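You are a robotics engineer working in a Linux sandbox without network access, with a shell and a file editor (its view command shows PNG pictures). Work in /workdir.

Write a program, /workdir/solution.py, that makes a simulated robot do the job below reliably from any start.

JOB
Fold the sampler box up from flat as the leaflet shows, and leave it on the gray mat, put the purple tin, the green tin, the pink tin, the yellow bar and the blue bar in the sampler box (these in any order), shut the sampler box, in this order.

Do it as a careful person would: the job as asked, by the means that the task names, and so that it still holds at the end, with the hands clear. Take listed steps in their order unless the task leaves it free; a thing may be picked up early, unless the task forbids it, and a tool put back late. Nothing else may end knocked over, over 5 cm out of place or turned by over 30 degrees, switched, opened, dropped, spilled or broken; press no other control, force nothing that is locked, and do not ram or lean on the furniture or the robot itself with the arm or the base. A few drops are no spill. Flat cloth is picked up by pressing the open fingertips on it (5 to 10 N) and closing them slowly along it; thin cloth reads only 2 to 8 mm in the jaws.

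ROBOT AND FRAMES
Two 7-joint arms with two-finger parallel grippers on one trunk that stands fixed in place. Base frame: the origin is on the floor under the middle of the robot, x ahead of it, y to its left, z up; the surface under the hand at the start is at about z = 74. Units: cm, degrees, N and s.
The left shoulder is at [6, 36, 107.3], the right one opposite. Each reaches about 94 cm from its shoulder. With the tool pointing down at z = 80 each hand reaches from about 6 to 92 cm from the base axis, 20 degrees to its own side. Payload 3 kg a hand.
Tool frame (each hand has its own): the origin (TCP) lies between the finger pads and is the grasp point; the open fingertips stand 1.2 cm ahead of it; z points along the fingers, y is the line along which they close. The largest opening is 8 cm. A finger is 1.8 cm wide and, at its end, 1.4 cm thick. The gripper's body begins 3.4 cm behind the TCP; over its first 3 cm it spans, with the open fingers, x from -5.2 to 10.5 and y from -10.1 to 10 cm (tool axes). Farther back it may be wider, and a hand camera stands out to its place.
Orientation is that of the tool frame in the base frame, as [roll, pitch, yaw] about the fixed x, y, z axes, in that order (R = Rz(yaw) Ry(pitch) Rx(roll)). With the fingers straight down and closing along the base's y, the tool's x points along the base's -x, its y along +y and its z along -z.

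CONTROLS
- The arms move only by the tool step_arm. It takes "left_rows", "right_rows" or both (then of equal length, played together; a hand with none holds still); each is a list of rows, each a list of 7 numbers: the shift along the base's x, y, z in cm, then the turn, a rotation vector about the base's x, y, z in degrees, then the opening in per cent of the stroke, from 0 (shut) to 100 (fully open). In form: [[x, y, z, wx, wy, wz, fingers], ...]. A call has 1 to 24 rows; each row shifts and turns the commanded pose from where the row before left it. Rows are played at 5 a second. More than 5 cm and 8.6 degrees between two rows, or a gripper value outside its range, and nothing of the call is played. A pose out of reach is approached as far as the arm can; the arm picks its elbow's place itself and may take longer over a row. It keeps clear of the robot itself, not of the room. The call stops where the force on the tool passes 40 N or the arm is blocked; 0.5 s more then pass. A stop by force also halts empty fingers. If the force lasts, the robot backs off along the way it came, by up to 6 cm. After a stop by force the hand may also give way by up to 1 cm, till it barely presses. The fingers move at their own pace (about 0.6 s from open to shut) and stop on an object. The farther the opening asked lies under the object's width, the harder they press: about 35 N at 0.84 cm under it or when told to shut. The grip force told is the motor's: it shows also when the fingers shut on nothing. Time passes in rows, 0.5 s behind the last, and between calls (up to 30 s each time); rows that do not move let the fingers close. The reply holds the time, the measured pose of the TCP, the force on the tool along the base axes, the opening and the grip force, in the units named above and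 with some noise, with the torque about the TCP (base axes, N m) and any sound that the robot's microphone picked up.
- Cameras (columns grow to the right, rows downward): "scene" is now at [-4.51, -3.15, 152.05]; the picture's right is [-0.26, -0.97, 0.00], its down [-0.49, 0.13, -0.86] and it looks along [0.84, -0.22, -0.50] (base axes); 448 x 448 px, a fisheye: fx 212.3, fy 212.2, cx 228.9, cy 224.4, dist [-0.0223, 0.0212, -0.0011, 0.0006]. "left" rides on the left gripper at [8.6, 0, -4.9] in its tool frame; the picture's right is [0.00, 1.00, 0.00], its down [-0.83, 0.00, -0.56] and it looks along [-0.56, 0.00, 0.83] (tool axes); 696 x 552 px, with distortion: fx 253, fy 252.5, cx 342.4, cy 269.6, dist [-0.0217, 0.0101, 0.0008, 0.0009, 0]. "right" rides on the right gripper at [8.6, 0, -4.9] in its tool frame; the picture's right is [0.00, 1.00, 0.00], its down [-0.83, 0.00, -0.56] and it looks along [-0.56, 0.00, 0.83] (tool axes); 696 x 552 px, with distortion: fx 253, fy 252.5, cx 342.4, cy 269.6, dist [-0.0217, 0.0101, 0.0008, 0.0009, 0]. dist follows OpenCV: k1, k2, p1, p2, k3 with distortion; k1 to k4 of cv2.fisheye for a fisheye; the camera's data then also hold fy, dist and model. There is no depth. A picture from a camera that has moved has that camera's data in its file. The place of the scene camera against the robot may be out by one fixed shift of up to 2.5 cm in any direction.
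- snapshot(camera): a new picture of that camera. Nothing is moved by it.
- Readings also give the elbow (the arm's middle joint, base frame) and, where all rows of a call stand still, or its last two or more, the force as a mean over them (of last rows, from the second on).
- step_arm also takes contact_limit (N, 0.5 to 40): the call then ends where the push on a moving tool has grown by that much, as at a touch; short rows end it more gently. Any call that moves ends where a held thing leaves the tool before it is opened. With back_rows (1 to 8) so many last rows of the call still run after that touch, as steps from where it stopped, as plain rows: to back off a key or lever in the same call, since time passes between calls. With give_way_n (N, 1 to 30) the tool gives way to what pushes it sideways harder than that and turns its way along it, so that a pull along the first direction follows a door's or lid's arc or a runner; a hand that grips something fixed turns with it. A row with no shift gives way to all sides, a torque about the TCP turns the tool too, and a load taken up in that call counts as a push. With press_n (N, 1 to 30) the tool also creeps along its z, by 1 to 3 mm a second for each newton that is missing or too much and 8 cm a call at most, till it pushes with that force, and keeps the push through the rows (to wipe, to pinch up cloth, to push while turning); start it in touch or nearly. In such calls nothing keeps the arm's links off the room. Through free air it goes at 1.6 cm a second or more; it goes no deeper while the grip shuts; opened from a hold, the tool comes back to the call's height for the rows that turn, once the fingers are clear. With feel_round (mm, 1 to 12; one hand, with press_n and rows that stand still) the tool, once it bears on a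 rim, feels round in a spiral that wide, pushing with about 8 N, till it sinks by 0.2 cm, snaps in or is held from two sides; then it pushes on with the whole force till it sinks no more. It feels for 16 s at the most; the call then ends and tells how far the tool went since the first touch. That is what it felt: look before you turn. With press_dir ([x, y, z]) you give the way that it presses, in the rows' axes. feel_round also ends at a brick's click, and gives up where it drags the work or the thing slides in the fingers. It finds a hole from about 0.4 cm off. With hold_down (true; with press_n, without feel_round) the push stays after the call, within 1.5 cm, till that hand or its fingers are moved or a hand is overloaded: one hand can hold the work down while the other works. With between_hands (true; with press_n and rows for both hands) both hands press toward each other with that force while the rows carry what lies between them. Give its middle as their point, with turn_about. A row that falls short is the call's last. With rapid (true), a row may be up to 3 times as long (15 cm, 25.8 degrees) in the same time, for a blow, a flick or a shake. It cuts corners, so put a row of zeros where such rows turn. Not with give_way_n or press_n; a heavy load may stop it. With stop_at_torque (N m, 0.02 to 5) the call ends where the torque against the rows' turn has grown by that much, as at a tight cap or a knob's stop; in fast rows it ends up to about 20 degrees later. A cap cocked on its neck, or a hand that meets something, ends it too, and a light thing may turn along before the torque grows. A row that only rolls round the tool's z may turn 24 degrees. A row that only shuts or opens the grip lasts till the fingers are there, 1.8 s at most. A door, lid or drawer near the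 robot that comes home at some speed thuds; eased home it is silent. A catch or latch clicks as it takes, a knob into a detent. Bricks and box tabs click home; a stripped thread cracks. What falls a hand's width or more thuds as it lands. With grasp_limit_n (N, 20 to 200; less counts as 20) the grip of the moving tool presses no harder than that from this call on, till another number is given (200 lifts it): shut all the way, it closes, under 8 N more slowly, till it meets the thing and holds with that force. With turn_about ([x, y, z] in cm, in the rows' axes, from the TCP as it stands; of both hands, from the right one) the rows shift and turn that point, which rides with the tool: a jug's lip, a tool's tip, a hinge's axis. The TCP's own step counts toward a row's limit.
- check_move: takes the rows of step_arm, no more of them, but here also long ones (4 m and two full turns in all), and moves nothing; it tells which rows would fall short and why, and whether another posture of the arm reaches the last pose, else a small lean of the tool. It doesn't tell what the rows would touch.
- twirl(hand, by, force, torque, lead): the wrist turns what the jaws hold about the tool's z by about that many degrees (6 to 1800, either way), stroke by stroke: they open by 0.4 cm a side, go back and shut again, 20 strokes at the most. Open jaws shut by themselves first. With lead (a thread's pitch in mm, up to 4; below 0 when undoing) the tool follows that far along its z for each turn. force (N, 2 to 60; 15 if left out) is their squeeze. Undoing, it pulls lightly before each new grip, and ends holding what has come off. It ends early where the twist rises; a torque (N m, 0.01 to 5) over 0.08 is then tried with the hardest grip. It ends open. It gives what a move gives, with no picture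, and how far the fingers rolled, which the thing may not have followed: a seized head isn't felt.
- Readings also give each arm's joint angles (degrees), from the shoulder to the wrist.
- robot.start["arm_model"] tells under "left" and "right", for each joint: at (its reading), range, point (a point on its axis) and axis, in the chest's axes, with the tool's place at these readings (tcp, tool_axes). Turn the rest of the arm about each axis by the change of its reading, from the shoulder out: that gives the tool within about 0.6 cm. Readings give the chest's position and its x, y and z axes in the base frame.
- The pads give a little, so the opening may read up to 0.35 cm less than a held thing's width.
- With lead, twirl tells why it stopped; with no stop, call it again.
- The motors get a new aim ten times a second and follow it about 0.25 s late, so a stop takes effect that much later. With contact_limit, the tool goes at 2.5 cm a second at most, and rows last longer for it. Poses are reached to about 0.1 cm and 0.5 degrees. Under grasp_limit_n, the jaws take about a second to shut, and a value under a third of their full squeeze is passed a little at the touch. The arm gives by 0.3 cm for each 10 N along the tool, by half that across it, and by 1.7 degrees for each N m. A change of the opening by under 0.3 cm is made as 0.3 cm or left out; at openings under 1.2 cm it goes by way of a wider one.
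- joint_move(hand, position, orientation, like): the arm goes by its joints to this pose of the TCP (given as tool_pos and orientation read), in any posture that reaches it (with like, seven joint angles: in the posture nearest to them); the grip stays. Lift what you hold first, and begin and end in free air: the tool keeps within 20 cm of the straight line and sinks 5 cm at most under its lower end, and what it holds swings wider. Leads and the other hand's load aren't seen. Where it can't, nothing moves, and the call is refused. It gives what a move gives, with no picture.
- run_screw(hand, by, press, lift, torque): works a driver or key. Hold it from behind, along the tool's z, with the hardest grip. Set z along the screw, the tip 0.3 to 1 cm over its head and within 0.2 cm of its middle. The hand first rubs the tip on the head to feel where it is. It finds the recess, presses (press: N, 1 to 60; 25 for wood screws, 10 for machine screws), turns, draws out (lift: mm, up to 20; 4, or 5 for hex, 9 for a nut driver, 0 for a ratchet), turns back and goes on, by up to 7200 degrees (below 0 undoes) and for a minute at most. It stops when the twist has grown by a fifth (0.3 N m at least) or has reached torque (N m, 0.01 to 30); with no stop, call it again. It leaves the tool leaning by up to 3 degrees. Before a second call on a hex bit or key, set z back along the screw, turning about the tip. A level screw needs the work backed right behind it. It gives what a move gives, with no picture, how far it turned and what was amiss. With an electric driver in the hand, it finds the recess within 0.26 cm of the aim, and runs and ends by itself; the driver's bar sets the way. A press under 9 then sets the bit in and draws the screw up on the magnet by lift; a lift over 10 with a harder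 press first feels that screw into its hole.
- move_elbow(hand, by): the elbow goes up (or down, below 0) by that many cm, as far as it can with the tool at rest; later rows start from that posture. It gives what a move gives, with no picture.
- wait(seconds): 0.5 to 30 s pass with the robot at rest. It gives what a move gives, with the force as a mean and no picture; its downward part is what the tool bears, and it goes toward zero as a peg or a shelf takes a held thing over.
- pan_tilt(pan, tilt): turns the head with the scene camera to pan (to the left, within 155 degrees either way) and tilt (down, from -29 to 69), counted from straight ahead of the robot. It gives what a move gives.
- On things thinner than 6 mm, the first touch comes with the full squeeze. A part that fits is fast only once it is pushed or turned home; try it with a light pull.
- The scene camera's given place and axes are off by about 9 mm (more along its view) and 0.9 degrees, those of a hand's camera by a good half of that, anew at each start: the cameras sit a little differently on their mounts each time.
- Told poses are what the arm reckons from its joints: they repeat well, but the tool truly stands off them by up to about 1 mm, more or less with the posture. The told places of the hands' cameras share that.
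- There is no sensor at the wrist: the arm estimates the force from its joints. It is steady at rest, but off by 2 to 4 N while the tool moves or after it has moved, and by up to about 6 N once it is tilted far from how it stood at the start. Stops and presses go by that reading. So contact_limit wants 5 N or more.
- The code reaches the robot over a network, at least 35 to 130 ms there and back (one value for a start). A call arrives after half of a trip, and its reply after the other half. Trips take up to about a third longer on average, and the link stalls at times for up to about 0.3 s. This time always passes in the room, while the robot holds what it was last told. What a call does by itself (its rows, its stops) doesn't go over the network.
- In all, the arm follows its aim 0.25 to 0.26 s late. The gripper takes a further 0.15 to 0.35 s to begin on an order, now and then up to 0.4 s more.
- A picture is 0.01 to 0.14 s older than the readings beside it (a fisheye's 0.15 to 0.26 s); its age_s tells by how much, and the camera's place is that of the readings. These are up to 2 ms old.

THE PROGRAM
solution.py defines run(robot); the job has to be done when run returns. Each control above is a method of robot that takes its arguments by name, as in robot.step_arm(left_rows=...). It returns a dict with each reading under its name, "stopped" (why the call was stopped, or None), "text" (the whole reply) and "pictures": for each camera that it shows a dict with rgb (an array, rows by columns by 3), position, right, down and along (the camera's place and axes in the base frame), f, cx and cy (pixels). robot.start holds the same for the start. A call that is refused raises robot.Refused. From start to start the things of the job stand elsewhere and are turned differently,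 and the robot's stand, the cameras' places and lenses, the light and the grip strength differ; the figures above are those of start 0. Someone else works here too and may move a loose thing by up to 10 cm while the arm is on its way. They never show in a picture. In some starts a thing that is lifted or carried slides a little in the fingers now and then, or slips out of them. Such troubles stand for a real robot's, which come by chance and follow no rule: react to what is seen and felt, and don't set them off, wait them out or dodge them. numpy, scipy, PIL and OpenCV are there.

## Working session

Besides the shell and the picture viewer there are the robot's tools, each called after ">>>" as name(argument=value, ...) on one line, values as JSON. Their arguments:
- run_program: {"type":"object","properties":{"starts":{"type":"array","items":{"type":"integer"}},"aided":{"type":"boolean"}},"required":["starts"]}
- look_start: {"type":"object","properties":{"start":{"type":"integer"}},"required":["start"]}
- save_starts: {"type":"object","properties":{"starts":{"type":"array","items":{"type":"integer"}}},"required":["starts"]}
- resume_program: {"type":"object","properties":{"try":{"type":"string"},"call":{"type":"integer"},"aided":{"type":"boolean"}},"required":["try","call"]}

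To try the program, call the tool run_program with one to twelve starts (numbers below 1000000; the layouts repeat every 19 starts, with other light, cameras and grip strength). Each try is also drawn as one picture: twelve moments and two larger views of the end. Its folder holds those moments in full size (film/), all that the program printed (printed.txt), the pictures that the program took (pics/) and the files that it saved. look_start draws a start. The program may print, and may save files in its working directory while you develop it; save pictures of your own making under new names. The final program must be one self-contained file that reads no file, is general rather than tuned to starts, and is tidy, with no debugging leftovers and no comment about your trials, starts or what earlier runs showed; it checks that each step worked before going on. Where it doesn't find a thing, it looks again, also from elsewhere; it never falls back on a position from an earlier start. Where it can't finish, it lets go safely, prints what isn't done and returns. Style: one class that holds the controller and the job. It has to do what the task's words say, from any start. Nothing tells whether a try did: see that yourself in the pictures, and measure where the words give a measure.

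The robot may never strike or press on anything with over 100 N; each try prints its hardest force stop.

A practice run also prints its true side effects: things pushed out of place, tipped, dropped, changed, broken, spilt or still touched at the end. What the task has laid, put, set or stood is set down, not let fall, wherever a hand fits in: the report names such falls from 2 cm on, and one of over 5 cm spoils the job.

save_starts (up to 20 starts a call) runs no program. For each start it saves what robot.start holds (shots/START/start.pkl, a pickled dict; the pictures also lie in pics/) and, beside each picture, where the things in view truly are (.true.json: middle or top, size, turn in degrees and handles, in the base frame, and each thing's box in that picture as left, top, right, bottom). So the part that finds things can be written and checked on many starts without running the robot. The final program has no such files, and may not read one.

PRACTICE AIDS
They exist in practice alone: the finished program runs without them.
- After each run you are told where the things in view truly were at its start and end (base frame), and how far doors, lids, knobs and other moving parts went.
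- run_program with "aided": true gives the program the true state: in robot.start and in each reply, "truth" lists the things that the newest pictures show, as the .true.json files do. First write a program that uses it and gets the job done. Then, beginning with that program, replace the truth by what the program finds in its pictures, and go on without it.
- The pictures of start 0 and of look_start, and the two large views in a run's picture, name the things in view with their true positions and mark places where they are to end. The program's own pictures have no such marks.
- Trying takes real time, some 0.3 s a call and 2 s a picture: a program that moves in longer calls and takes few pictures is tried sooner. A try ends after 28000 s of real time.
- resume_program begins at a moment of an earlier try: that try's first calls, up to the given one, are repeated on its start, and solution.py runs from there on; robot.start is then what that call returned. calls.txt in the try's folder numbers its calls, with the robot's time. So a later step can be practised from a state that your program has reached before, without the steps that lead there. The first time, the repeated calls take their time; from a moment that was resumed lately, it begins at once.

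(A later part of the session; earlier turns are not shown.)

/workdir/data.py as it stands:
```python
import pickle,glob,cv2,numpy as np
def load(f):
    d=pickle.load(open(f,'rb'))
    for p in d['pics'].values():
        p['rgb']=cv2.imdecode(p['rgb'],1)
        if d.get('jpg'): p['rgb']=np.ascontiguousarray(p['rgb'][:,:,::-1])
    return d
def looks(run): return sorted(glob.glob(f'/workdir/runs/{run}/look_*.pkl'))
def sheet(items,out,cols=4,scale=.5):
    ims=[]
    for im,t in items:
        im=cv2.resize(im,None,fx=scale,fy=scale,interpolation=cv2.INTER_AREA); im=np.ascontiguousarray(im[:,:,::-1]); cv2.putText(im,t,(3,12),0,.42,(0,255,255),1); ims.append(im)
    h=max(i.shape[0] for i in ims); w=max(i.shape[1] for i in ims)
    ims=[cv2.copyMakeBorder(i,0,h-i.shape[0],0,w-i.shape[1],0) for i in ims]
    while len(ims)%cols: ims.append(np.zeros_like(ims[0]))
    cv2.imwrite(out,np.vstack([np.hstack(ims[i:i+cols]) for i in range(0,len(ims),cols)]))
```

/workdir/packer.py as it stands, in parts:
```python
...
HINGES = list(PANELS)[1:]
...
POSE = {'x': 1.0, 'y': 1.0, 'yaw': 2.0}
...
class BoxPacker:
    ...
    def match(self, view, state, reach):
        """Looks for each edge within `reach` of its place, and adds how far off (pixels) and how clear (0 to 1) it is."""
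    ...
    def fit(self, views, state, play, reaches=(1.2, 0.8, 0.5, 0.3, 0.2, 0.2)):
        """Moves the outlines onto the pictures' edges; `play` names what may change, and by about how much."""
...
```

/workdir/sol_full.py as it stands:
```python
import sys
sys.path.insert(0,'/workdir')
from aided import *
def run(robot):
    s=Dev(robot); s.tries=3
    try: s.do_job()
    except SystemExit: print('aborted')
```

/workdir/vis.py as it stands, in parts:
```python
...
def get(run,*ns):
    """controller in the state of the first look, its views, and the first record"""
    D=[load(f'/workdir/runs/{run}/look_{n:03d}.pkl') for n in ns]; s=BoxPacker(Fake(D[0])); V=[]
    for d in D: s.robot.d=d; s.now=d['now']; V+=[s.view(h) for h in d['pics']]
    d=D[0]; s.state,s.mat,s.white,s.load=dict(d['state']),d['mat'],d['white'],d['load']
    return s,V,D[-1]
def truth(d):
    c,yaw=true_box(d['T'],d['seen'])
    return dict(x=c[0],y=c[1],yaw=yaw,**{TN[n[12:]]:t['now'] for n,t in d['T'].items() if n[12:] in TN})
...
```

View /workdir/runs/068_start108/film.png

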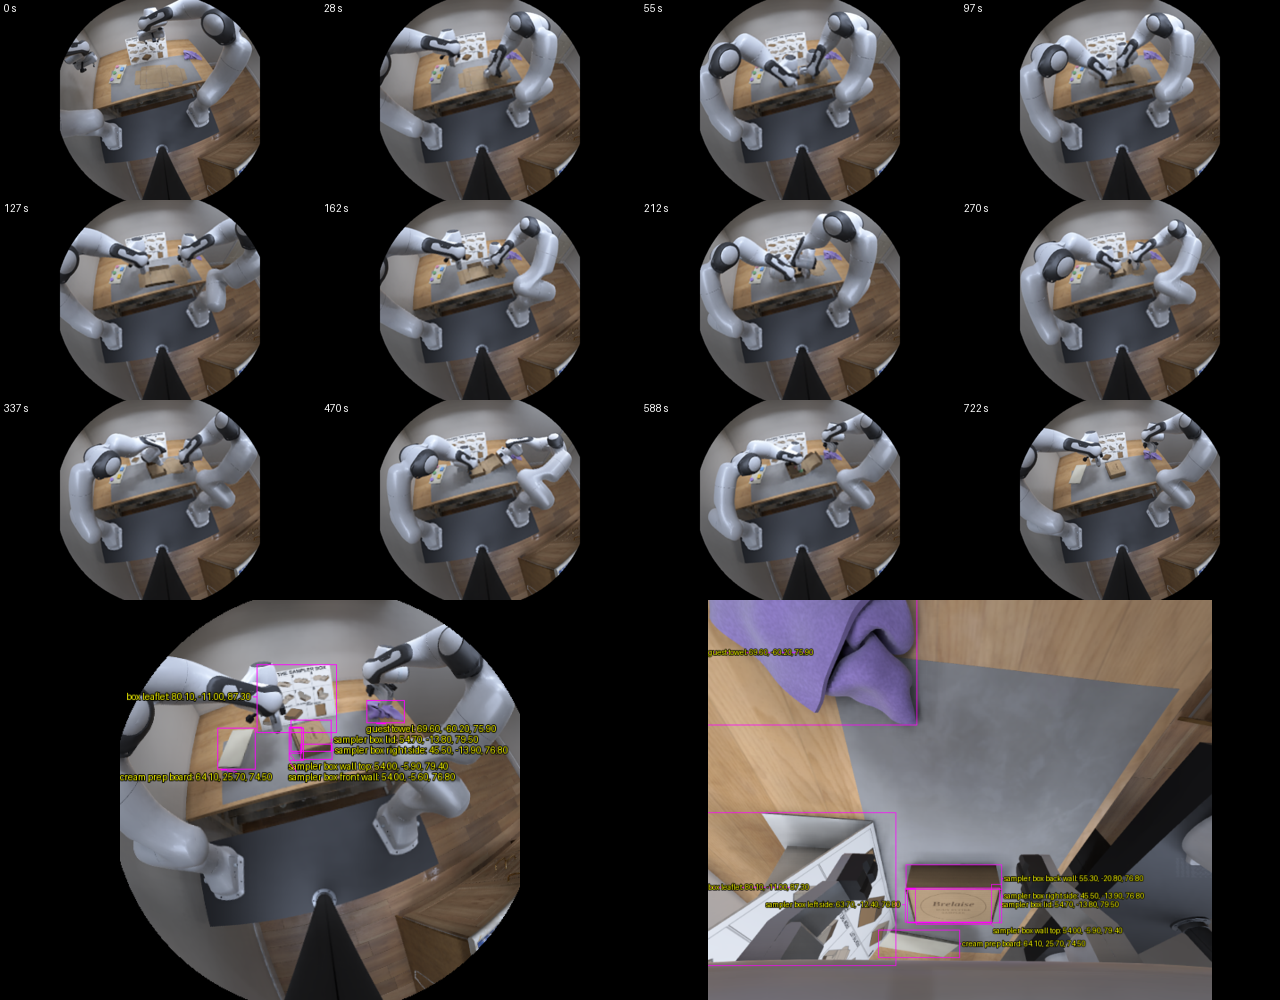

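```bash
cd /workdir && cp solution.py final_068.py && sed -i 's/s.tries=3/s.tries=4/' sol_full.py && cp sol_full.py solution.py
```

```text
(no output)
```

>>> run_program(starts=[105,102,100,108], aided=true)

```text
start 105: the program ran to its end; ended at 16 s after 7 calls; force stops 0; side effects: none; picture: runs/069_start105/film.png
truly, at the start (base frame, cm): sampler box middle [58.9, -17.3, 74.2], turned -155.0 degrees; gray mat top [62.1, -11.0, 74.0], turned -90.0 degrees; purple tin middle [63.0, 24.7, 75.9], turned 111.0 degrees; sampler box inside top [58.9, -17.4, 74.3], turned -155.0 degrees; green tin middle [71.4, 28.0, 75.9], turned 111.0 degrees; pink tin middle [79.8, 31.2, 75.9], turned 111.0 degrees; yellow bar middle [69.5, 19.1, 75.9], turned 111.0 degrees; blue bar middle [78.8, 22.7, 75.9], turned 111.0 degrees; sampler box left side middle [69.5, -12.3, 74.2], turned to -0.0 degrees (shut 90.0, open 0.0); sampler box back wall middle [63.2, -26.5, 74.2], turned to -0.0 degrees (shut 90.0, open 0.0); sampler box left back ear middle [73.8, -21.5, 74.2], turned to 0.0 degrees (shut 90.0, open 0.0); sampler box front wall middle [54.5, -8.1, 74.2], turned to -0.0 degrees (shut 90.0, open 0.0); sampler box left front ear middle [65.1, -3.1, 74.2], turned to -0.0 degrees (shut 90.0, open 0.0); sampler box right side middle [48.2, -22.3, 74.2], turned to -0.0 degrees (shut 90.0, open 0.0); sampler box wall top middle [53.3, -5.4, 74.2], turned to -0.0 degrees (shut 90.0, open 0.0); box leaflet middle [90.1, -11.0, 87.3], turned -90.0 degrees
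truly, at the end (base frame, cm): sampler box middle [58.9, -17.3, 74.2], turned -155.0 degrees; gray mat top [62.1, -11.0, 74.0], turned -90.0 degrees; purple tin middle [63.0, 24.7, 75.9], turned 111.0 degrees; sampler box inside top [58.9, -17.4, 74.3], turned -155.0 degrees; green tin middle [71.4, 28.0, 75.9], turned 111.0 degrees; pink tin middle [79.8, 31.2, 75.9], turned 111.0 degrees; yellow bar middle [69.5, 19.1, 75.9], turned 111.0 degrees; blue bar middle [78.8, 22.7, 75.9], turned 111.0 degrees; sampler box lid flap middle [71.3, -43.8, 74.2], turned to 0.0 degrees (shut 90.0, open 0.0); sampler box front wall middle [54.5, -8.1, 74.2], turned to -0.0 degrees (shut 90.0, open 0.0); sampler box wall top middle [53.3, -5.4, 74.2], turned to -0.0 degrees (shut 90.0, open 0.0); sampler box lid middle [67.4, -35.4, 74.2], turned to 0.0 degrees (shut 90.0, open 0.0); sampler box right lid wing middle [57.8, -40.2, 74.2], turned to 0.0 degrees (shut 90.0, open 0.0); sampler box inner wall middle [52.1, -2.8, 74.2], turned to -0.0 degrees (shut 90.0, open 0.0); sampler box right front ear middle [43.9, -13.1, 74.2], turned to -0.0 degrees (shut 90.0, open 0.0); sampler box left front ear middle [65.1, -3.1, 74.2], turned to -0.0 degrees (shut 90.0, open 0.0)
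truly, parts that move: sampler box left side turns from 90 (shut) to 0 (open) degrees: -0 at the start, -0 to -0 on the way, -0 at the end; sampler box back wall turns from 90 (shut) to 0 (open) degrees: -0 at the start, -0 to -0 on the way, -0 at the end; sampler box left back ear turns from 90 (shut) to 0 (open) degrees: 0 at the start, 0 to 0 on the way, 0 at the end; sampler box front wall turns from 90 (shut) to 0 (open) degrees: -0 at the start, -0 to -0 on the way, -0 at the end; sampler box left front ear turns from 90 (shut) to 0 (open) degrees: -0 at the start, -0 to -0 on the way, -0 at the end; sampler box right side turns from 90 (shut) to 0 (open) degrees: -0 at the start, -0 to -0 on the way, -0 at the end; sampler box wall top turns from 90 (shut) to 0 (open) degrees: -0 at the start, -0 to -0 on the way, -0 at the end; sampler box right lid wing turns from 90 (shut) to 0 (open) degrees: 0 at the start, 0 to 0 on the way, 0 at the end
Not done: "find the blank" and the steps after it (a pose is out of reach).

start 102: the program ran to its end; ended at 663 s after 396 calls; force stops 0; side effects: none; picture: runs/069_start102/film.png
truly, at the start (base frame, cm): sampler box middle [57.2, -8.2, 74.2], turned -160.0 degrees; gray mat top [62.1, -11.0, 74.0], turned -90.0 degrees; purple tin middle [64.5, 22.4, 75.9], turned -104.0 degrees; sampler box inside top [57.3, -8.3, 74.3], turned -160.0 degrees; green tin middle [55.8, 24.6, 75.9], turned -104.0 degrees; pink tin middle [47.1, 26.8, 75.9], turned -104.0 degrees; yellow bar middle [62.5, 30.8, 75.9], turned -104.0 degrees; blue bar middle [52.8, 33.2, 75.9], turned -104.0 degrees; sampler box right side middle [46.1, -12.1, 74.2], turned to 0.0 degrees (shut 90.0, open 0.0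); sampler box right front ear middle [42.7, -2.5, 74.2], turned to -0.0 degrees (shut 90.0, open 0.0); sampler box front wall middle [53.8, 1.4, 74.2], turned to -0.0 degrees (shut 90.0, open 0.0); cream prep board middle [56.7, 28.2, 74.5], turned -104.0 degrees; sampler box wall top middle [52.8, 4.2, 74.2], turned to -0.0 degrees (shut 90.0, open 0.0); sampler box right back ear middle [49.5, -21.7, 74.2], turned to 0.0 degrees (shut 90.0, open 0.0); sampler box inner wall middle [51.9, 6.9, 74.2], turned to -0.0 degrees (shut 90.0, open 0.0); sampler box back wall middle [60.6, -17.8, 74.2], turned to -0.0 degrees (shut 90.0, open 0.0)
truly, at the end (base frame, cm): sampler box wall top middle [57.7, -5.2, 79.4], turned to 88.7 degrees (shut 90.0, open 0.0); sampler box front wall middle [57.7, -5.0, 76.8], turned to 89.5 degrees (shut 90.0, open 0.0); sampler box lid flap middle [57.7, -5.9, 77.3], turned to 88.4 degrees (shut 90.0, open 0.0); sampler box lid middle [57.9, -13.1, 79.5], turned to 91.4 degrees (shut 90.0, open 0.0); sampler box right side middle [48.7, -12.8, 76.8], turned to 89.2 degrees (shut 90.0, open 0.0); sampler box left side middle [67.0, -12.3, 76.8], turned to 89.2 degrees (shut 90.0, open 0.0); sampler box back wall middle [58.1, -20.2, 76.8], turned to 88.2 degrees (shut 90.0, open 0.0); guest towel middle [79.6, -60.2, 75.9], its own corners [[74.0, -49.3, 74.3], [72.4, -63.2, 75.9], [68.6, -71.2, 74.7], [81.5, -50.6, 79.0]], 33% lying open; cream prep board middle [56.7, 28.2, 74.5], turned -104.0 degrees; box leaflet middle [90.1, -11.0, 87.3], turned -90.0 degrees
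truly, parts that move: sampler box right side turns from 90 (shut) to 0 (open) degrees: 0 at the start, 0 to 141.1 on the way, 89.2 at the end; sampler box right front ear turns from 90 (shut) to 0 (open) degrees: -0 at the start, -10.7 to 172 on the way, 89.6 at the end; sampler box front wall turns from 90 (shut) to 0 (open) degrees: -0 at the start, -0 to 90.6 on the way, 89.5 at the end; sampler box wall top turns from 90 (shut) to 0 (open) degrees: -0 at the start, -0.1 to 98.5 on the way, 88.7 at the end; sampler box right back ear turns from 90 (shut) to 0 (open) degrees: 0 at the start, -10.7 to 172 on the way, 93.2 at the end; sampler box inner wall turns from 90 (shut) to 0 (open) degrees: -0 at the start, -0 to 106.9 on the way, 90.5 at the end; sampler box back wall turns from 90 (shut) to 0 (open) degrees: -0 at the start, -0.1 to 90.6 on the way, 88.2 at the end; sampler box right lid wing turns from 90 (shut) to 0 (open) degrees: 0 at the start, 0 to 167.1 on the way, 93.8 at the end
fold the near side: a pose is out of reach
again: fold the near side t=48 #39
The box is folded, packed and shut.

start 100: the program ran to its end; ended at 709 s after 409 calls; force stops 1, the hardest at 40 N; side effects: none; picture: runs/069_start100/film.png
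truly, at the start (base frame, cm): sampler box middle [56.4, -6.2, 74.2], turned -155.0 degrees; gray mat top [62.1, -11.0, 74.0], turned -90.0 degrees; purple tin middle [63.0, 32.2, 75.9], turned 75.0 degrees; sampler box inside top [56.4, -6.4, 74.3], turned -155.0 degrees; green tin middle [71.7, 29.9, 75.9], turned 75.0 degrees; pink tin middle [80.4, 27.5, 75.9], turned 75.0 degrees; yellow bar middle [64.9, 23.8, 75.9], turned 75.0 degrees; blue bar middle [74.6, 21.2, 75.9], turned 75.0 degrees; sampler box right side middle [45.7, -11.2, 74.2], turned to 0.0 degrees (shut 90.0, open 0.0); sampler box right back ear middle [50.1, -20.4, 74.2], turned to 0.0 degrees (shut 90.0, open 0.0); sampler box back wall middle [60.7, -15.5, 74.2], turned to -0.0 degrees (shut 90.0, open 0.0); sampler box right front ear middle [41.4, -2.0, 74.2], turned to -0.0 degrees (shut 90.0, open 0.0); sampler box front wall middle [52.0, 3.0, 74.2], turned to -0.0 degrees (shut 90.0, open 0.0); sampler box wall top middle [50.8, 5.6, 74.2], turned to -0.0 degrees (shut 90.0, open 0.0); sampler box right lid wing middle [55.3, -29.2, 74.2], turned to 0.0 degrees (shut 90.0, open 0.0); sampler box left side middle [67.0, -1.2, 74.2], turned to -0.0 degrees (shut 90.0, open 0.0)
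truly, at the end (base frame, cm): sampler box middle [58.3, -12.1, 74.2], turned -176.0 degrees; sampler box wall top middle [57.8, -4.8, 79.4], turned to 87.8 degrees (shut 90.0, open 0.0); sampler box lid flap middle [57.9, -5.5, 77.4], turned to 88.3 degrees (shut 90.0, open 0.0); sampler box front wall middle [57.8, -4.5, 76.8], turned to 89.5 degrees (shut 90.0, open 0.0); sampler box inner wall middle [57.9, -5.2, 76.8], turned to 91.4 degrees (shut 90.0, open 0.0); sampler box lid middle [58.4, -12.7, 79.5], turned to 91.4 degrees (shut 90.0, open 0.0); sampler box right side middle [49.2, -12.7, 76.8], turned to 89.2 degrees (shut 90.0, open 0.0); sampler box left side middle [67.5, -11.5, 76.8], turned to 89.2 degrees (shut 90.0, open 0.0); sampler box back wall middle [58.8, -19.8, 76.8], turned to 87.9 degrees (shut 90.0, open 0.0); guest towel middle [79.6, -60.2, 75.9], its own corners [[74.0, -49.3, 74.3], [72.4, -63.2, 75.9], [68.6, -71.2, 74.7], [81.5, -50.6, 79.0]], 33% lying open; cream prep board middle [70.8, 26.3, 74.5], turned 75.0 degrees; box leaflet middle [90.1, -11.0, 87.3], turned -90.0 degrees
truly, parts that move: sampler box right side turns from 90 (shut) to 0 (open) degrees: 0 at the start, 0 to 142.6 on the way, 89.2 at the end; sampler box right back ear turns from 90 (shut) to 0 (open) degrees: 0 at the start, -13.7 to 172 on the way, 92 at the end; sampler box back wall turns from 90 (shut) to 0 (open) degrees: -0 at the start, -0.3 to 90.6 on the way, 87.9 at the end; sampler box right front ear turns from 90 (shut) to 0 (open) degrees: -0 at the start, -13.7 to 172 on the way, 89.6 at the end; sampler box front wall turns from 90 (shut) to 0 (open) degrees: -0 at the start, -0 to 90.7 on the way, 89.5 at the end; sampler box wall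 top turns from 90 (shut) to 0 (open) degrees: -0 at the start, -0.1 to 98.3 on the way, 87.8 at the end; sampler box right lid wing turns from 90 (shut) to 0 (open) degrees: 0 at the start, 0 to 170.7 on the way, 96 at the end; sampler box left side turns from 90 (shut) to 0 (open) degrees: -0 at the start, -0 to 142.7 on the way, 89.2 at the end
fold the near side: the box is not as it was
again: fold the near side t=42 #31
fold the front: stopped in row 4 (left hand): the force on the tool passed its limit at 40 N (the readings are from after the stop); the commanded pose is now the measured one
again: fold the front t=311 #181
The box is folded, packed and shut.

start 108: the program ran to its end; ended at 671 s after 409 calls; force stops 1, the hardest at 40 N; side effects: none; picture: runs/069_start108/film.png
truly, at the start (base frame, cm): sampler box middle [48.4, -10.4, 74.2], turned 170.0 degrees; gray mat top [52.1, -11.0, 74.0], turned -90.0 degrees; purple tin middle [56.9, 32.3, 75.9], turned 70.0 degrees; sampler box inside top [48.4, -10.6, 74.3], turned 170.0 degrees; green tin middle [65.3, 29.2, 75.9], turned 70.0 degrees; pink tin middle [73.8, 26.2, 75.9], turned 70.0 degrees; yellow bar middle [58.1, 23.8, 75.9], turned 70.0 degrees; blue bar middle [67.5, 20.4, 75.9], turned 70.0 degrees; box leaflet middle [80.1, -11.0, 87.3], turned -90.0 degrees; sampler box left side middle [60.0, -12.6, 74.2], turned to -0.0 degrees (shut 90.0, open 0.0); sampler box left back ear middle [58.2, -22.5, 74.2], turned to 0.0 degrees (shut 90.0, open 0.0); sampler box left front ear middle [61.8, -2.5, 74.2], turned to -0.0 degrees (shut 90.0, open 0.0); sampler box back wall middle [46.6, -20.5, 74.2], turned to -0.0 degrees (shut 90.0, open 0.0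); sampler box front wall middle [50.3, -0.4, 74.2], turned to -0.0 degrees (shut 90.0, open 0.0); sampler box wall top middle [50.8, 2.5, 74.2], turned to -0.0 degrees (shut 90.0, open 0.0); cream prep board middle [64.1, 25.7, 74.5], turned 70.0 degrees
truly, at the end (base frame, cm): sampler box wall top middle [54.2, -5.4, 79.4], turned to 88.1 degrees (shut 90.0, open 0.0); sampler box lid flap middle [54.2, -6.2, 77.3], turned to 87.9 degrees (shut 90.0, open 0.0); sampler box front wall middle [54.2, -5.2, 76.8], turned to 89.5 degrees (shut 90.0, open 0.0); sampler box lid middle [54.5, -13.4, 79.5], turned to 91.8 degrees (shut 90.0, open 0.0); sampler box right side middle [45.4, -13.1, 76.8], turned to 89.2 degrees (shut 90.0, open 0.0); sampler box left side middle [63.7, -12.3, 76.8], turned to 89.2 degrees (shut 90.0, open 0.0); guest towel middle [69.6, -60.2, 75.9], its own corners [[64.0, -49.3, 74.3], [62.4, -63.2, 75.9], [58.6, -71.2, 74.7], [71.5, -50.6, 79.0]], 33% lying open; sampler box back wall middle [54.8, -20.4, 76.8], turned to 87.6 degrees (shut 90.0, open 0.0); box leaflet middle [80.1, -11.0, 87.3], turned -90.0 degrees; cream prep board middle [64.1, 25.7, 74.5], turned 70.0 degrees
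truly, parts that move: sampler box left side turns from 90 (shut) to 0 (open) degrees: -0 at the start, -0 to 140.6 on the way, 89.2 at the end; sampler box left back ear turns from 90 (shut) to 0 (open) degrees: 0 at the start, -9.6 to 172 on the way, 89.5 at the end; sampler box left front ear turns from 90 (shut) to 0 (open) degrees: -0 at the start, -9.6 to 172 on the way, 89.6 at the end; sampler box back wall turns from 90 (shut) to 0 (open) degrees: -0 at the start, -0.1 to 90.6 on the way, 87.6 at the end; sampler box front wall turns from 90 (shut) to 0 (open) degrees: -0 at the start, -0 to 90.6 on the way, 89.5 at the end; sampler box wall top turns from 90 (shut) to 0 (open) degrees: -0 at the start, -0.1 to 97.3 on the way, 88.1 at the end; sampler box left lid wing turns from 90 (shut) to 0 (open) degrees: 0 at the start, 0 to 169.4 on the way, 94.9 at the end; sampler box lid flap turns from 90 (shut) to 0 (open) degrees: 0 at the start, 0 to 122.7 on the way, 87.9 at the end
pack the pink tin: stopped in row 4 (left hand): the held thing left the tool; the commanded pose is now the measured one
again: pack the pink tin t=506 #307
The box is folded, packed and shut.
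```

```bash
cd /workdir; cat runs/069_start105/trace.txt | cut -c1-330; echo; head -24 runs/069_start102/trace.txt | cut -c1-260; echo; head -18 runs/069_start100/trace.txt | cut -c1-220
```

```text
  NOTE left hand out of reach, approached as far as the arm can: row 2 (row 2: joint 7 at its end (1 is at the shoulder); short by 0.8 cm and 4.0 degrees)
>> Not done: "find the blank" and the steps after it (a pose is out of reach).

  calibrate True mat [ 62.  -10.5] L8 224:0.82 241:0.82 93:0.87 172:0.78 129:0.84 209:0.80 231:0.84 221:0.81 at 57.3 -8.2 199.6 err 0.07 0.04 0.0 
== fold the near side t=18 #13
  look L10 355:0.81 at 57.2 -8.1 199.6 err 0.03 0.09 -0.0 
  look L12 142:0.79 at 55.3 -12.0 190.0 err -0.00 0.01 0.2 
  look L14 138:0.79 at 54.3 -13.1 185.6 err 0.09 0.01 -0.1 
  look L16 136:0.79 at 54.3 -13.2 184.2 err 0.08 -0.04 -0.1 
  look L18 135:0.79 at 54.3 -13.3 183.5 err -0.00 -0.01 0.1 
  look L20 134:0.80 at 54.4 -13.3 182.2 err -0.00 -0.02 0.2 
  NOTE left hand out of reach, approached as far as the arm can: row 6 (row 6: the arm would meet the other arm; short by 0.8 cm and 1.0 degrees)
>> fold the near side: a pose is out of reach
  review nS=15 L22 99:0.85 171:0.80 at 54.4 -13.3 182.3 err 0.02 0.01 0.2 nS 0:15
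>> again: fold the near side t=48 #39
  look L24 209:0.80 at 54.4 -13.2 182.2 err -0.01 0.11 0.4 nS 0:14
  look L25 25:0.84 at 54.4 -13.2 182.2 err 0.09 0.08 -0.0 nS 0:14
floor -0.010 t=64 #51 q6=15| L 16.5 -5.5 0.5 F -1 2 -1 g0.0 | R -0.1 11.5 0.3 F -5 1 20 g8.0 | box 0.1 0.1 y-0 
one t=68 #52 q6=15| L 16.4 -5.5 0.6 F 1 2 -1 g0.0 | R -0.1 11.6 0.3 F -6 3 20 g8.0 | box -0.1 0.2 y-1 nS=7
two t=72 #53 q6=15| L 12.1 -5.4 4.5 F 2 4 0 g0.0 | R -0.1 11.6 0.3 F -6 2 20 g8.0 | box -0.2 0.2 y-1 nS=70
end t=75 #54 q6=15| L 7.1 -5.5 2.8 F 3 0 6 g0.0 | R -0.1 11.6 0.3 F -6 2 20 g8.0 | box -0.2 0.2 y-1 nS=140 nFE=-7 nBE=-7
  review nS=83 L27 99:0.86 173:0.81 at 54.4 -13.3 181.5 err 0.09 0.05 0.2 
done t=87 #60 q6=15| L 0.1 -12.1 14.0 F -2 2 2 g0.0 | R -0.4 21.9 14.0 F -0 -0 -1 g8.0 | box 0.1 0.0 y-1 nS=81 nFE=-0 nBE=-0
== fold the far side t=87 #60
  look L29 196:0.87 at 54.4 -13.4 181.5 err 0.13 0.04 0.2 
  look L30 46:0.88 at 54.5 -13.2 181.5 err 0.11 0.17 0.2 
floor 0.060 t=101 #72 q6=33| L 0.1 -11.3 0.3 F 8 -0 23 g8.0 | R -16.5 5.5 0.6 F 0 -1 -1 g0.0 | box 0.1 0.2 y-0 

  calibrate True mat [ 62.  -10.5] L8 206:0.71 231:0.80 91:0.72 212:0.82 140:0.77 199:0.82 217:0.80 239:0.82 at 56.4 -6.1 205.3 err 0.00 0.10 0.1 
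== fold the near side t=17 #13
  look L10 320:0.80 at 56.4 -6.0 205.3 err -0.03 0.16 0.2 
  look L12 124:0.76 at 53.9 -12.1 191.9 err 0.08 -0.03 0.2 
  look L14 121:0.74 at 53.9 -12.9 186.5 err 0.03 0.00 0.2 
  look L16 125:0.59 at 53.9 -13.4 183.5 err -0.07 -0.20 -0.3 
>> fold the near side: the box is not as it was
  review nS=1 L18 143:0.77 182:0.80 at 54.0 -13.1 183.9 err 0.09 0.13 0.1 
>> again: fold the near side t=42 #31
  look L20 201:0.75 at 53.9 -12.9 183.8 err 0.05 0.28 -0.2 
  look L21 31:0.61 at 54.1 -13.1 183.6 err 0.10 0.09 -0.1 
floor 0.030 t=59 #43 q6=15| L 16.5 -5.5 0.7 F 0 1 2 g0.0 | R 0.0 11.2 0.3 F -6 -1 19 g8.0 | box 0.1 0.1 y0 
one t=63 #44 q6=15| L 16.5 -5.5 0.5 F 2 -1 0 g0.0 | R 0.1 11.4 0.3 F -5 -0 19 g8.0 | box -0.1 0.2 y-1 nS=6
two t=67 #45 q6=15| L 12.1 -5.5 4.6 F 4 -2 2 g0.0 | R 0.1 11.4 0.3 F -5 -0 19 g8.0 | box -0.1 0.2 y-1 nS=71
end t=70 #46 q6=15| L 7.1 -5.5 2.7 F 5 -1 8 g0.0 | R 0.1 11.4 0.3 F -6 -0 18 g8.0 | box -0.1 0.2 y-1 nS=141 nBE=-9 nFE=-9
  review nS=74 L23 103:0.82 180:0.81 at 54.1 -13.2 182.8 err 0.13 0.09 0.1 nS 82:74
done t=82 #52 q6=15| L 0.2 -12.1 14.0 F -0 0 1 g0.0 | R -0.3 22.0 14.0 F -0 -1 -1 g8.0 | box 0.1 0.1 y0 nS=82 nBE=-0 nFE=-0
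== fold the far side t=82 #52
```

```bash
cd /workdir && sed -n '/== fold the front/,/== fold the near wing/p' runs/069_start100/trace.txt | cut -c1-230; echo; grep -B6 -A4 "passed its limit" runs/069_start108/trace.txt | cut -c1-230
```

```text
== fold the front t=243 #144
  swing 1.9 s [-23.  21.  37. 130.  -1.  31. -80.] [0.05 0.02 0.03]
  look L58 206:0.92 at 57.7 -13.4 183.2 err 0.15 0.10 0.1 
  look L59 66:0.92 at 57.9 -13.5 183.1 err 0.14 0.02 0.2 
floor 0.020 t=260 #157 q6=18| L 5.8 -20.9 0.5 F -1 -0 0 g0.1 | R 0.0 6.7 0.8 F 2 -3 20 g0.0 | box 0.0 0.0 y-0 nS=87 nBE=100 fS=87 fBE=99
one t=266 #159 q6=18| L 5.7 -20.9 0.6 F 1 -1 1 g0.1 | R -0.0 6.8 0.8 F 1 1 20 g0.0 | box 0.0 0.1 y-0 WT=7 IW=6
two t=273 #161 q6=18| L 5.8 -14.3 8.3 F 1 -3 0 g0.1 | R -0.1 6.8 0.8 F -0 1 19 g0.0 | box 0.0 0.1 y-0 FW=39 WT=22 IW=19
  look L60 50:0.81 at 58.1 -13.6 182.9 err 0.21 0.02 -0.1 
up t=276 #163 q6=18| L 5.9 -6.4 8.0 F 4 -1 1 g0.7 | R 0.1 6.7 0.8 F -0 1 20 g0.0 | box 0.2 0.0 y0 nFE=90 FW=90 IW=16
on t=278 #164 q6=18| L 5.7 -5.3 7.2 F 3 -3 9 g0.7 | R 0.1 6.7 0.8 F -1 1 19 g0.0 | box 0.2 0.0 y0 nFE=92 WT=36 IW=20
creased t=282 #166 q6=18| L 5.7 -5.1 6.2 F 3 1 12 g0.6 | R 0.3 15.9 4.1 F 0 -2 -1 g8.0 | box 0.1 0.0 y0 nS=90 nBE=98 nFE=94 FW=90 WT=92 IW=16
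astride t=289 #169 q6=18| L 5.8 -7.3 6.4 F 1 3 3 g7.6 | R -0.1 16.0 0.6 F 5 -3 14 g7.9 | box 0.1 0.0 y0 nS=86 nFE=88 FW=77 WT=79 IW=15 fBE=98
in t=294 #171 q6=20| L 5.8 -6.4 1.2 F -0 0 1 g2.8 | R -0.1 16.0 0.6 F 4 -4 14 g8.0 | box 0.1 -0.1 y0 nS=89 nFE=90 FW=89 WT=88 IW=68
pads t=299 #173 q6=23| L 5.8 -7.0 1.2 F 1 -0 1 g1.3 | R -0.0 16.0 2.9 F 0 -3 -0 g8.0 | box 0.1 0.1 y0 WT=74 IW=100
shut t=302 #175 q6=23| L 5.7 -7.0 1.0 F 1 -1 6 g1.1 | R 0.0 16.0 2.9 F 0 -3 -0 g8.0 | box 0.0 0.1 y0 WT=73 IW=102
down t=302 #175 q6=99| L 5.7 -7.0 1.0 F 1 -1 6 g1.1 | R 0.0 16.0 2.9 F 0 -3 -0 g8.0 | box 0.0 0.1 y0 
  STOP t=304 #176 stopped in row 4 (left hand): the force on the tool passed its limit at 40 N (the readings are from after the stop); the commanded pose is now the mea
  at stop t=304 #176 q6=23| L 5.7 -7.1 1.1 F 2 -2 1 g1.7 | R -0.0 16.0 2.9 F 0 -3 -0 g8.0 | box 0.0 -0.1 y1 IW=103
>> fold the front: stopped in row 4 (left hand): the force on the tool passed its limit at 40 N (the readings are from after the stop); the commanded pose is now the measured one
  review FW=88 WT=72 IW=98 L62 89:1.00 238:0.91 at 58.3 -13.4 183.6 err 0.17 0.10 -0.1 
>> again: fold the front t=311 #181
  look L64 358:0.89 at 58.3 -13.5 183.6 err 0.16 0.02 -0.1 
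caught t=323 #187 q6=21| L 5.8 -5.4 6.6 F 2 -2 -1 g8.0 | R -0.1 16.0 0.6 F 4 -2 13 g8.0 | box 0.2 0.0 y0 nS=87 nFE=88 FW=76 WT=51 IW=59 fFE=90
over t=327 #188 q6=21| L 5.9 -6.2 4.0 F -2 1 2 g4.7 | R -0.1 16.0 0.6 F 4 -2 14 g8.0 | box 0.1 0.0 y0 nS=90 FW=81 IW=72
in t=330 #189 q6=21| L 5.9 -6.4 1.3 F -0 1 2 g2.8 | R -0.1 16.0 0.6 F 4 -3 14 g8.0 | box 0.1 0.0 y0 nS=88 nFE=90 FW=88 WT=71 IW=85
pads t=334 #191 q6=24| L 5.8 -7.0 1.2 F 1 1 1 g1.3 | R -0.1 16.0 3.0 F -0 -2 -2 g8.0 | box 0.2 0.0 y-1 FW=89 WT=75 IW=98
shut t=337 #193 q6=24| L 5.8 -7.0 1.1 F 2 -0 6 g0.8 | R -0.0 16.0 3.0 F -0 -2 -2 g8.0 | box 0.1 0.3 y0 WT=72 IW=108
  SOUND t=343 heard: click, click
down t=343 #199 q6=24| L 5.8 -7.0 1.0 F 6 -6 28 g0.8 | R -0.0 16.0 3.1 F -0 -2 -2 g8.0 | box 0.1 0.3 y0 WT=83 IW=97
seat t=349 #202 q6=24| L 5.7 -6.9 0.9 F 5 -2 27 g2.5 | R -0.0 16.0 3.0 F -0 -2 -2 g8.0 | box 0.1 0.2 y-1 FW=90 WT=89 IW=90
  review FW=89 WT=79 IW=97 L66 88:1.00 238:0.91 at 58.4 -13.6 183.4 err 0.20 0.08 -0.1 WT 89:79
done t=353 #206 q6=31| L 0.1 -12.1 14.0 F 1 -2 0 g2.5 | R -0.1 21.9 14.1 F -1 -1 1 g8.0 | box 0.2 0.1 y-0 FW=90
== fold the near wing t=353 #206

  look L38 63:0.96 at 46.1 -14.1 177.1 err 0.19 -0.07 0.5 
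pinch t=150 #98 q6=15| L -9.0 -5.0 3.0 F -2 1 -1 g0.2 | R -8.8 3.9 3.1 F 4 -0 1 g0.8 | box 0.1 0.0 y-0 fS=90 fBE=172 fFE=89
  review fBE=100 L40 97:0.90 146:0.94 at 46.0 -14.1 176.8 err 0.15 -0.12 0.2 
done t=157 #103 q6=20| L -0.2 -12.1 14.1 F -0 1 1 g3.0 | R -0.2 21.9 14.1 F 1 -2 0 g5.0 | box 0.2 -0.1 y0 fS=82 fBE=95
== fold the near front ear t=157 #103
  look L42 323:0.91 at 45.9 -14.1 176.7 err 0.10 -0.11 -0.0 
  STOP t=166 #108 stopped in row 8 (right hand): the force on the tool passed its limit at 40 N (the readings are from after the stop); the commanded pose is now the me
  at stop t=166 #108 q6=11| L 0.1 -14.0 20.0 F -0 0 0 g8.0 | R -3.9 16.8 0.3 F 2 -0 1 g8.0 | box -1.7 -0.2 y2 
  look L44 153:0.93 at 47.6 -14.1 179.1 err 0.04 -0.12 0.1 
  look L46 157:0.93 at 52.0 -14.2 183.5 err 0.02 -0.09 0.2 
  look L48 160:0.93 at 53.6 -14.2 182.5 err -0.00 -0.06 0.2 
```

```bash
cd /workdir && python3 vis.py 069_start100 3 14 16 21 && for r in runs/05[5-9]* runs/069*; do echo $r $(grep "calibrate" $r/trace.txt | grep -o "[0-9]*:[01]\.[0-9]*" | cut -d: -f2 | tr '\n' ' ') min $(grep "^  look\|^  review" $r/trace.txt | grep -o " [0-9]*:[01]\.[0-9]*" | awk -F: '$1>=20{print $2}' | sort -n | head -4 | tr '\n' ' '); done
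```

```text
runs/055_start21 0.77 0.78 0.83 0.84 0.80 0.84 0.81 0.83 min 0.76 0.78 0.78 0.79
runs/055_start22 0.79 0.76 0.89 0.82 0.82 0.80 0.88 0.79 min 0.78 0.79 0.80 0.80
runs/055_start23 0.80 0.82 0.84 0.78 0.83 0.82 0.84 0.81 min 0.79 0.79 0.80 0.80
runs/055_start24 0.86 0.86 0.92 0.88 0.89 0.87 0.91 0.89 min 0.87 0.89 0.90 0.91
runs/055_start25 0.82 0.78 0.90 0.78 0.87 0.76 0.85 0.77 min 0.79 0.80 0.83 0.83
runs/055_start26 0.82 0.79 0.87 0.81 0.85 0.80 0.84 0.81 min 0.79 0.83 0.83 0.84
runs/055_start27 0.81 0.76 0.85 0.80 0.84 0.79 0.84 0.78 min 0.79 0.79 0.81 0.82
runs/055_start30 0.86 0.90 0.87 0.90 0.85 0.89 0.86 0.88 min 0.84 0.84 0.84 0.85
runs/056_start20 0.88 0.88 0.92 0.90 0.92 0.93 0.91 0.90 min 0.60 0.83 0.87 0.88
runs/056_start42 0.78 0.83 0.82 0.81 0.80 0.83 0.80 0.83 min 0.74 0.75 0.80 0.80
runs/056_start45 0.81 0.86 0.82 0.87 0.80 0.88 0.82 0.87 min 0.44 0.79 0.79 0.79
runs/056_start49 0.79 0.86 0.84 0.85 0.81 0.87 0.82 0.87 min 0.78 0.78 0.78 0.81
runs/057_start42 0.78 0.82 0.82 0.79 0.80 0.83 0.80 0.83 min 0.31 0.35 0.79 0.79
runs/057_start50 0.81 0.83 0.88 0.81 0.84 0.83 0.85 0.85 min 0.83 0.83 0.84 0.84
runs/057_start51 0.73 0.84 0.76 0.85 0.74 0.83 0.75 0.83 min 0.25 0.73 0.73 0.74
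runs/057_start52 0.77 0.83 0.83 0.86 0.82 0.88 0.82 0.89 min 0.78 0.78 0.81 0.81
runs/057_start53 0.80 0.85 0.83 0.87 0.82 0.88 0.82 0.88 min 0.32 0.79 0.79 0.80
runs/057_start54 0.84 0.83 0.90 0.85 0.84 0.84 0.86 0.85 min 0.47 0.70 0.81 0.83
runs/058_start50 min 0.88 0.90 0.93 0.93
runs/059_start55 0.85 0.77 0.86 0.78 0.86 0.80 0.86 0.79 min 0.62 0.78 0.78 0.80
runs/059_start56 0.86 0.83 0.90 0.85 0.89 0.84 0.88 0.84 min 0.82 0.82 0.82 0.85
runs/059_start57 0.79 0.79 0.83 0.78 0.84 0.79 0.86 0.78 min 0.61 0.77 0.79 0.79
runs/059_start59 0.86 0.81 0.92 0.85 0.91 0.85 0.90 0.84 min 0.83 0.84 0.84 0.85
runs/059_start60 0.81 0.83 0.90 0.85 0.86 0.86 0.90 0.87 min 0.51 0.82 0.83 0.84
runs/059_start62 0.73 0.83 0.79 0.85 0.75 0.85 0.77 0.84 min 0.25 0.74 0.74 0.75
runs/059_start63 0.78 0.87 0.80 0.84 0.79 0.85 0.80 0.85 min 0.78 0.78 0.79 0.79
runs/059_start65 0.85 0.81 0.90 0.84 0.89 0.84 0.88 0.83 min 0.82 0.82 0.83 0.83
runs/069_start100 0.71 0.80 0.72 0.82 0.77 0.82 0.80 0.82 min 0.32 0.59 0.61 0.74
runs/069_start102 0.82 0.82 0.87 0.78 0.84 0.80 0.84 0.81 min 0.53 0.79 0.79 0.79
runs/069_start105 min
runs/069_start108 0.80 0.88 0.84 0.89 0.83 0.89 0.82 0.89 min 0.78 0.78 0.79 0.79
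```

View /workdir/pics/t.png

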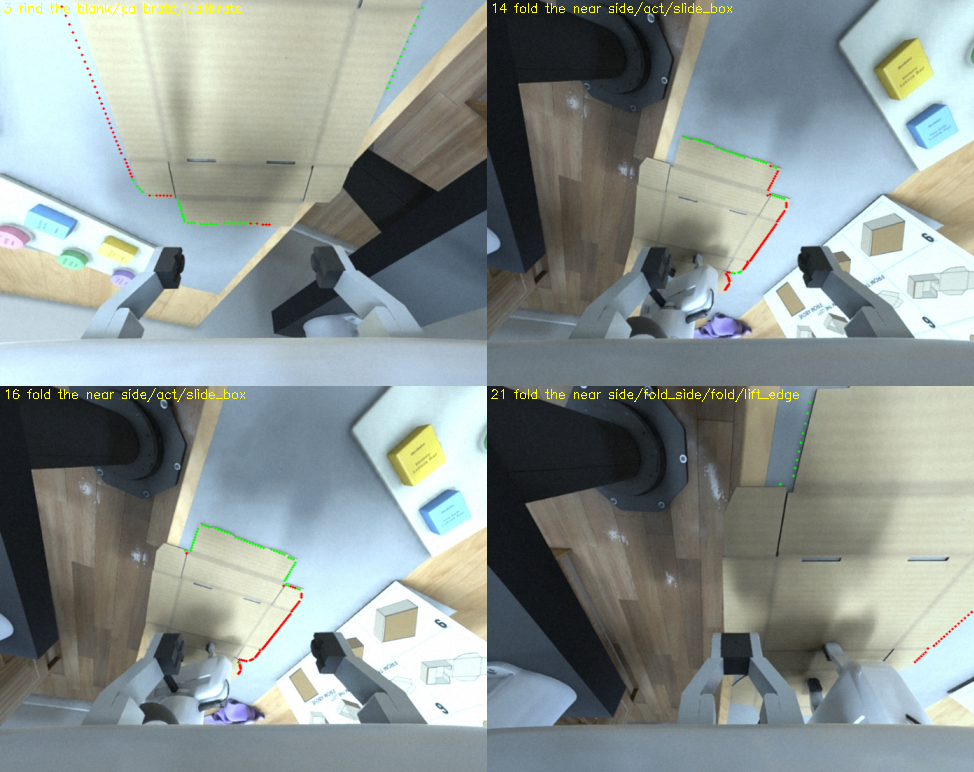

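```bash
cd /workdir && for r in runs/05[6-9]* runs/069*; do grep "^  look\|^  review" $r/trace.txt | awk -v r=${r:5} '{bad=0; for(i=1;i<=NF;i++) if($i~/^[0-9]+:[01]\./){split($i,a,":"); if(a[2]<0.7&&a[1]>=20)bad=1}; if(bad) print r, substr($0,1,150)}'; done; cat t_agree.py | head -30
```

```text
056_start20   review BW=29 LID=3 L77 62:1.00 25:0.60 230:0.98 at 56.8 -13.7 177.7 err 0.05 0.04 -0.2 
056_start45   review BW=30 LID=3 L70 65:1.00 21:0.44 256:0.98 at 55.9 -13.1 181.6 err 0.07 -0.15 -0.2 
057_start42   review nFE=-1 L70 166:0.35 474:0.90 at 47.9 -4.0 181.4 err 0.01 0.09 -0.1 
057_start42   review BW=30 LID=1 L114 69:1.00 26:0.31 307:0.97 at 54.8 -3.7 182.2 err -0.08 0.35 0.0 
057_start51   review FW=19 WT=-2 IW=12 L71 70:0.25 243:0.88 at 54.7 -18.5 182.5 err -0.02 0.00 -0.2 fS 82:91 WT 7:-2
057_start53   review BW=30 LID=3 L79 66:1.00 22:0.32 248:0.98 at 55.9 -13.2 182.6 err 0.02 -0.04 -0.4 
057_start54   look L28 45:0.47 at 59.8 -8.8 181.5 err -0.16 -0.01 0.2 nS 80:67
059_start55   review BW=34 LID=-2 L76 75:0.99 35:0.62 at 58.4 -13.8 181.8 err 0.06 -0.04 0.1 BW -0:34
059_start57   look L112 79:0.61 at 58.6 -13.5 179.5 err 0.06 0.15 -0.8 
059_start60   review BW=30 LID=1 L78 63:1.00 33:0.51 254:0.99 at 54.5 -8.2 181.5 err -0.08 0.02 -0.3 
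059_start62   review BW=31 LID=1 L78 66:1.00 24:0.25 274:0.98 at 57.7 -13.9 180.6 err -0.09 -0.02 -0.2 
069_start100   look L16 125:0.59 at 53.9 -13.4 183.5 err -0.07 -0.20 -0.3 
069_start100   look L21 31:0.61 at 54.1 -13.1 183.6 err 0.10 0.09 -0.1 
069_start100   review BW=28 LID=5 L84 66:1.00 25:0.32 272:0.95 at 58.3 -12.9 183.7 err -0.03 0.03 -0.2 
069_start102   review BW=31 LID=1 L82 62:1.00 30:0.53 261:0.97 at 57.9 -12.9 182.5 err -0.01 0.00 -0.1 
from vis import *
rng=np.random.default_rng(0)
s,V,T=calibrated('046_start16')
def ag(V,st):
    c=np.concatenate([e['clear'][e['before_mat']] for e in (s.match(v,st,.25) for v in V)]); return len(c),c.mean() if len(c) else 1
for f in looks('046_start16')[1:26]+looks('053_start16')[1:]:
    d=load(f); T={**({n:90 for n in HINGES if ' ear' in n or 'side' in n} if '053' in f else {}),**truth(d)}
    if 'items/' in d['tag']: T['back']=31
    if 'items/' in d['tag'] and 'carried' not in d['tag'] and d['tag']!='items/items' or 'lambda' in d['tag']: continue
    V=views(s,d); st={**s.state,**T}; play={**POSE,**{n:6 for n in HINGES if st[n]>5}}
    r=s.fit(V,{**st,'x':st['x']+.3,'y':st['y']-.3},play); o='%d %.2f'%ag(V,r)+' err %.2f %.2f %.1f |'%tuple(r[k]-T[k] for k in POSE)
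    for dx,dy,da in((3,0,0),(0,3,0),(-5,0,0),(0,-6,0),(4,4,8)):
        r=s.fit(V,{**st,'x':st['x']+dx,'y':st['y']+dy,'yaw':st['yaw']+da},play); o+=' %.2f'%ag(V,r)[1]+('*' if np.hypot(r['x']-T['x'],r['y']-T['y'])<.5 else ' ')
    r=s.find_box(V) if 0 else None
    s0=s.state; s.state={**st,'x':st['x']+5,'y':st['y']-4,'yaw':st['yaw']+12}; r=s.find_box(V); s.state=s0
    print(f[-7:-4],d['tag'][:22].ljust(22),''.join(v['hand'][0] for v in V).ljust(2),o,'| find %.1f %.1f %.0f'%tuple(r[k]-T[k] for k in POSE))
```

```bash
cd /workdir && cat > t_agree2.py <<'E'
from vis import *
import glob
from multiprocessing import Pool
def one(a):
    run,n=a; s,V,d=get(run,n)
    if s.mat is None or 'calibrate' in d['tag'] or 'pack' in d['tag'] or 'sampler box' not in d['T']: return
    st={**s.state,**truth(d)}; play={**POSE,**{k:6 for k in HINGES if st[k]>5}}
    def ag(st):
        c=np.concatenate([e['clear'][e['before_mat']] for e in (s.match(v,st,.25) for v in V)]); return (len(c),c.mean(),np.minimum(2*c,1).mean(),(c>.2).mean()) if len(c)>=20 else None
    good=ag(s.fit(V,st,play)); bad=[]
    for dx,dy,da in((3,0,0),(0,3,0),(-5,0,0),(0,-6,0),(4,4,8)):
        r=s.fit(V,{**st,'x':st['x']+dx,'y':st['y']+dy,'yaw':st['yaw']+da},play)
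        if np.hypot(r['x']-st['x'],r['y']-st['y'])>1.5: bad.append(ag(r))
    return run,n,d['tag'],good,[b for b in bad if b]
if __name__=='__main__':
    A=[(r,int(f[-7:-4])) for r in('069_start100','059_start62','069_start108') for f in sorted(glob.glob(f'runs/{r}/look_*.pkl'))]
    R=[r for r in Pool(4).map(one,A) if r]
    G=np.array([r[3] for r in R if r[3]]); Bd=np.array([b for r in R for b in r[4]])
    for i in (1,2,3):
        print(i,'good',np.percentile(G[:,i],(0,1,3,5,10,50)).round(2),'bad',np.percentile(Bd[:,i],(25,50,75,90,97)).round(2))
    for r in sorted([r for r in R if r[3]],key=lambda r:r[3][2])[:12]: print(r[0],r[1],r[2],np.round(r[3],2))
E
nproc; time python3 t_agree2.py
```

```text
2
1 good [0.   0.18 0.59 0.62 0.65 0.82] bad [0.06 0.14 0.25 0.38 0.52]
2 good [0.   0.2  0.82 0.91 0.95 0.99] bad [0.08 0.2  0.31 0.46 0.6 ]
3 good [0.   0.2  0.9  0.94 0.96 0.99] bad [0.08 0.2  0.32 0.47 0.61]
069_start108 82 raise the back wall/safely/posed/review/review [77.  0.  0.  0.]
059_start62 76 raise the back wall/safely/posed/review/review [88.    0.14  0.15  0.15]
069_start100 82 raise the back wall/safely/posed/review/review [92.    0.15  0.15  0.15]
069_start108 52 fold the near front ear/act/fold_ear [77.    0.21  0.28  0.29]
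059_start62 117 shut the lid/safely/act/shut_lid [57.    0.59  0.7   0.7 ]
059_start62 75 raise the back wall/safely/posed/review/review [92.    0.73  0.74  0.74]
069_start100 21 fold the near side/fold_side/fold/lift_edge [31.    0.51  0.78  0.97]
069_start100 16 fold the near side/act/slide_box [125.     0.48   0.82   0.98]
069_start108 81 raise the back wall/safely/posed/review/review [90.    0.81  0.83  0.83]
069_start100 30 fold the far front ear/act/fold_ear [52.    0.7   0.89  0.9 ]
059_start62 46 fold the near front ear/act/fold_ear [60.    0.76  0.89  0.93]
069_start100 48 fold the near front ear/act/fold_ear [54.    0.71  0.89  0.93]
real	0m38.976s
user	1m15.845s
sys	0m1.141s
```

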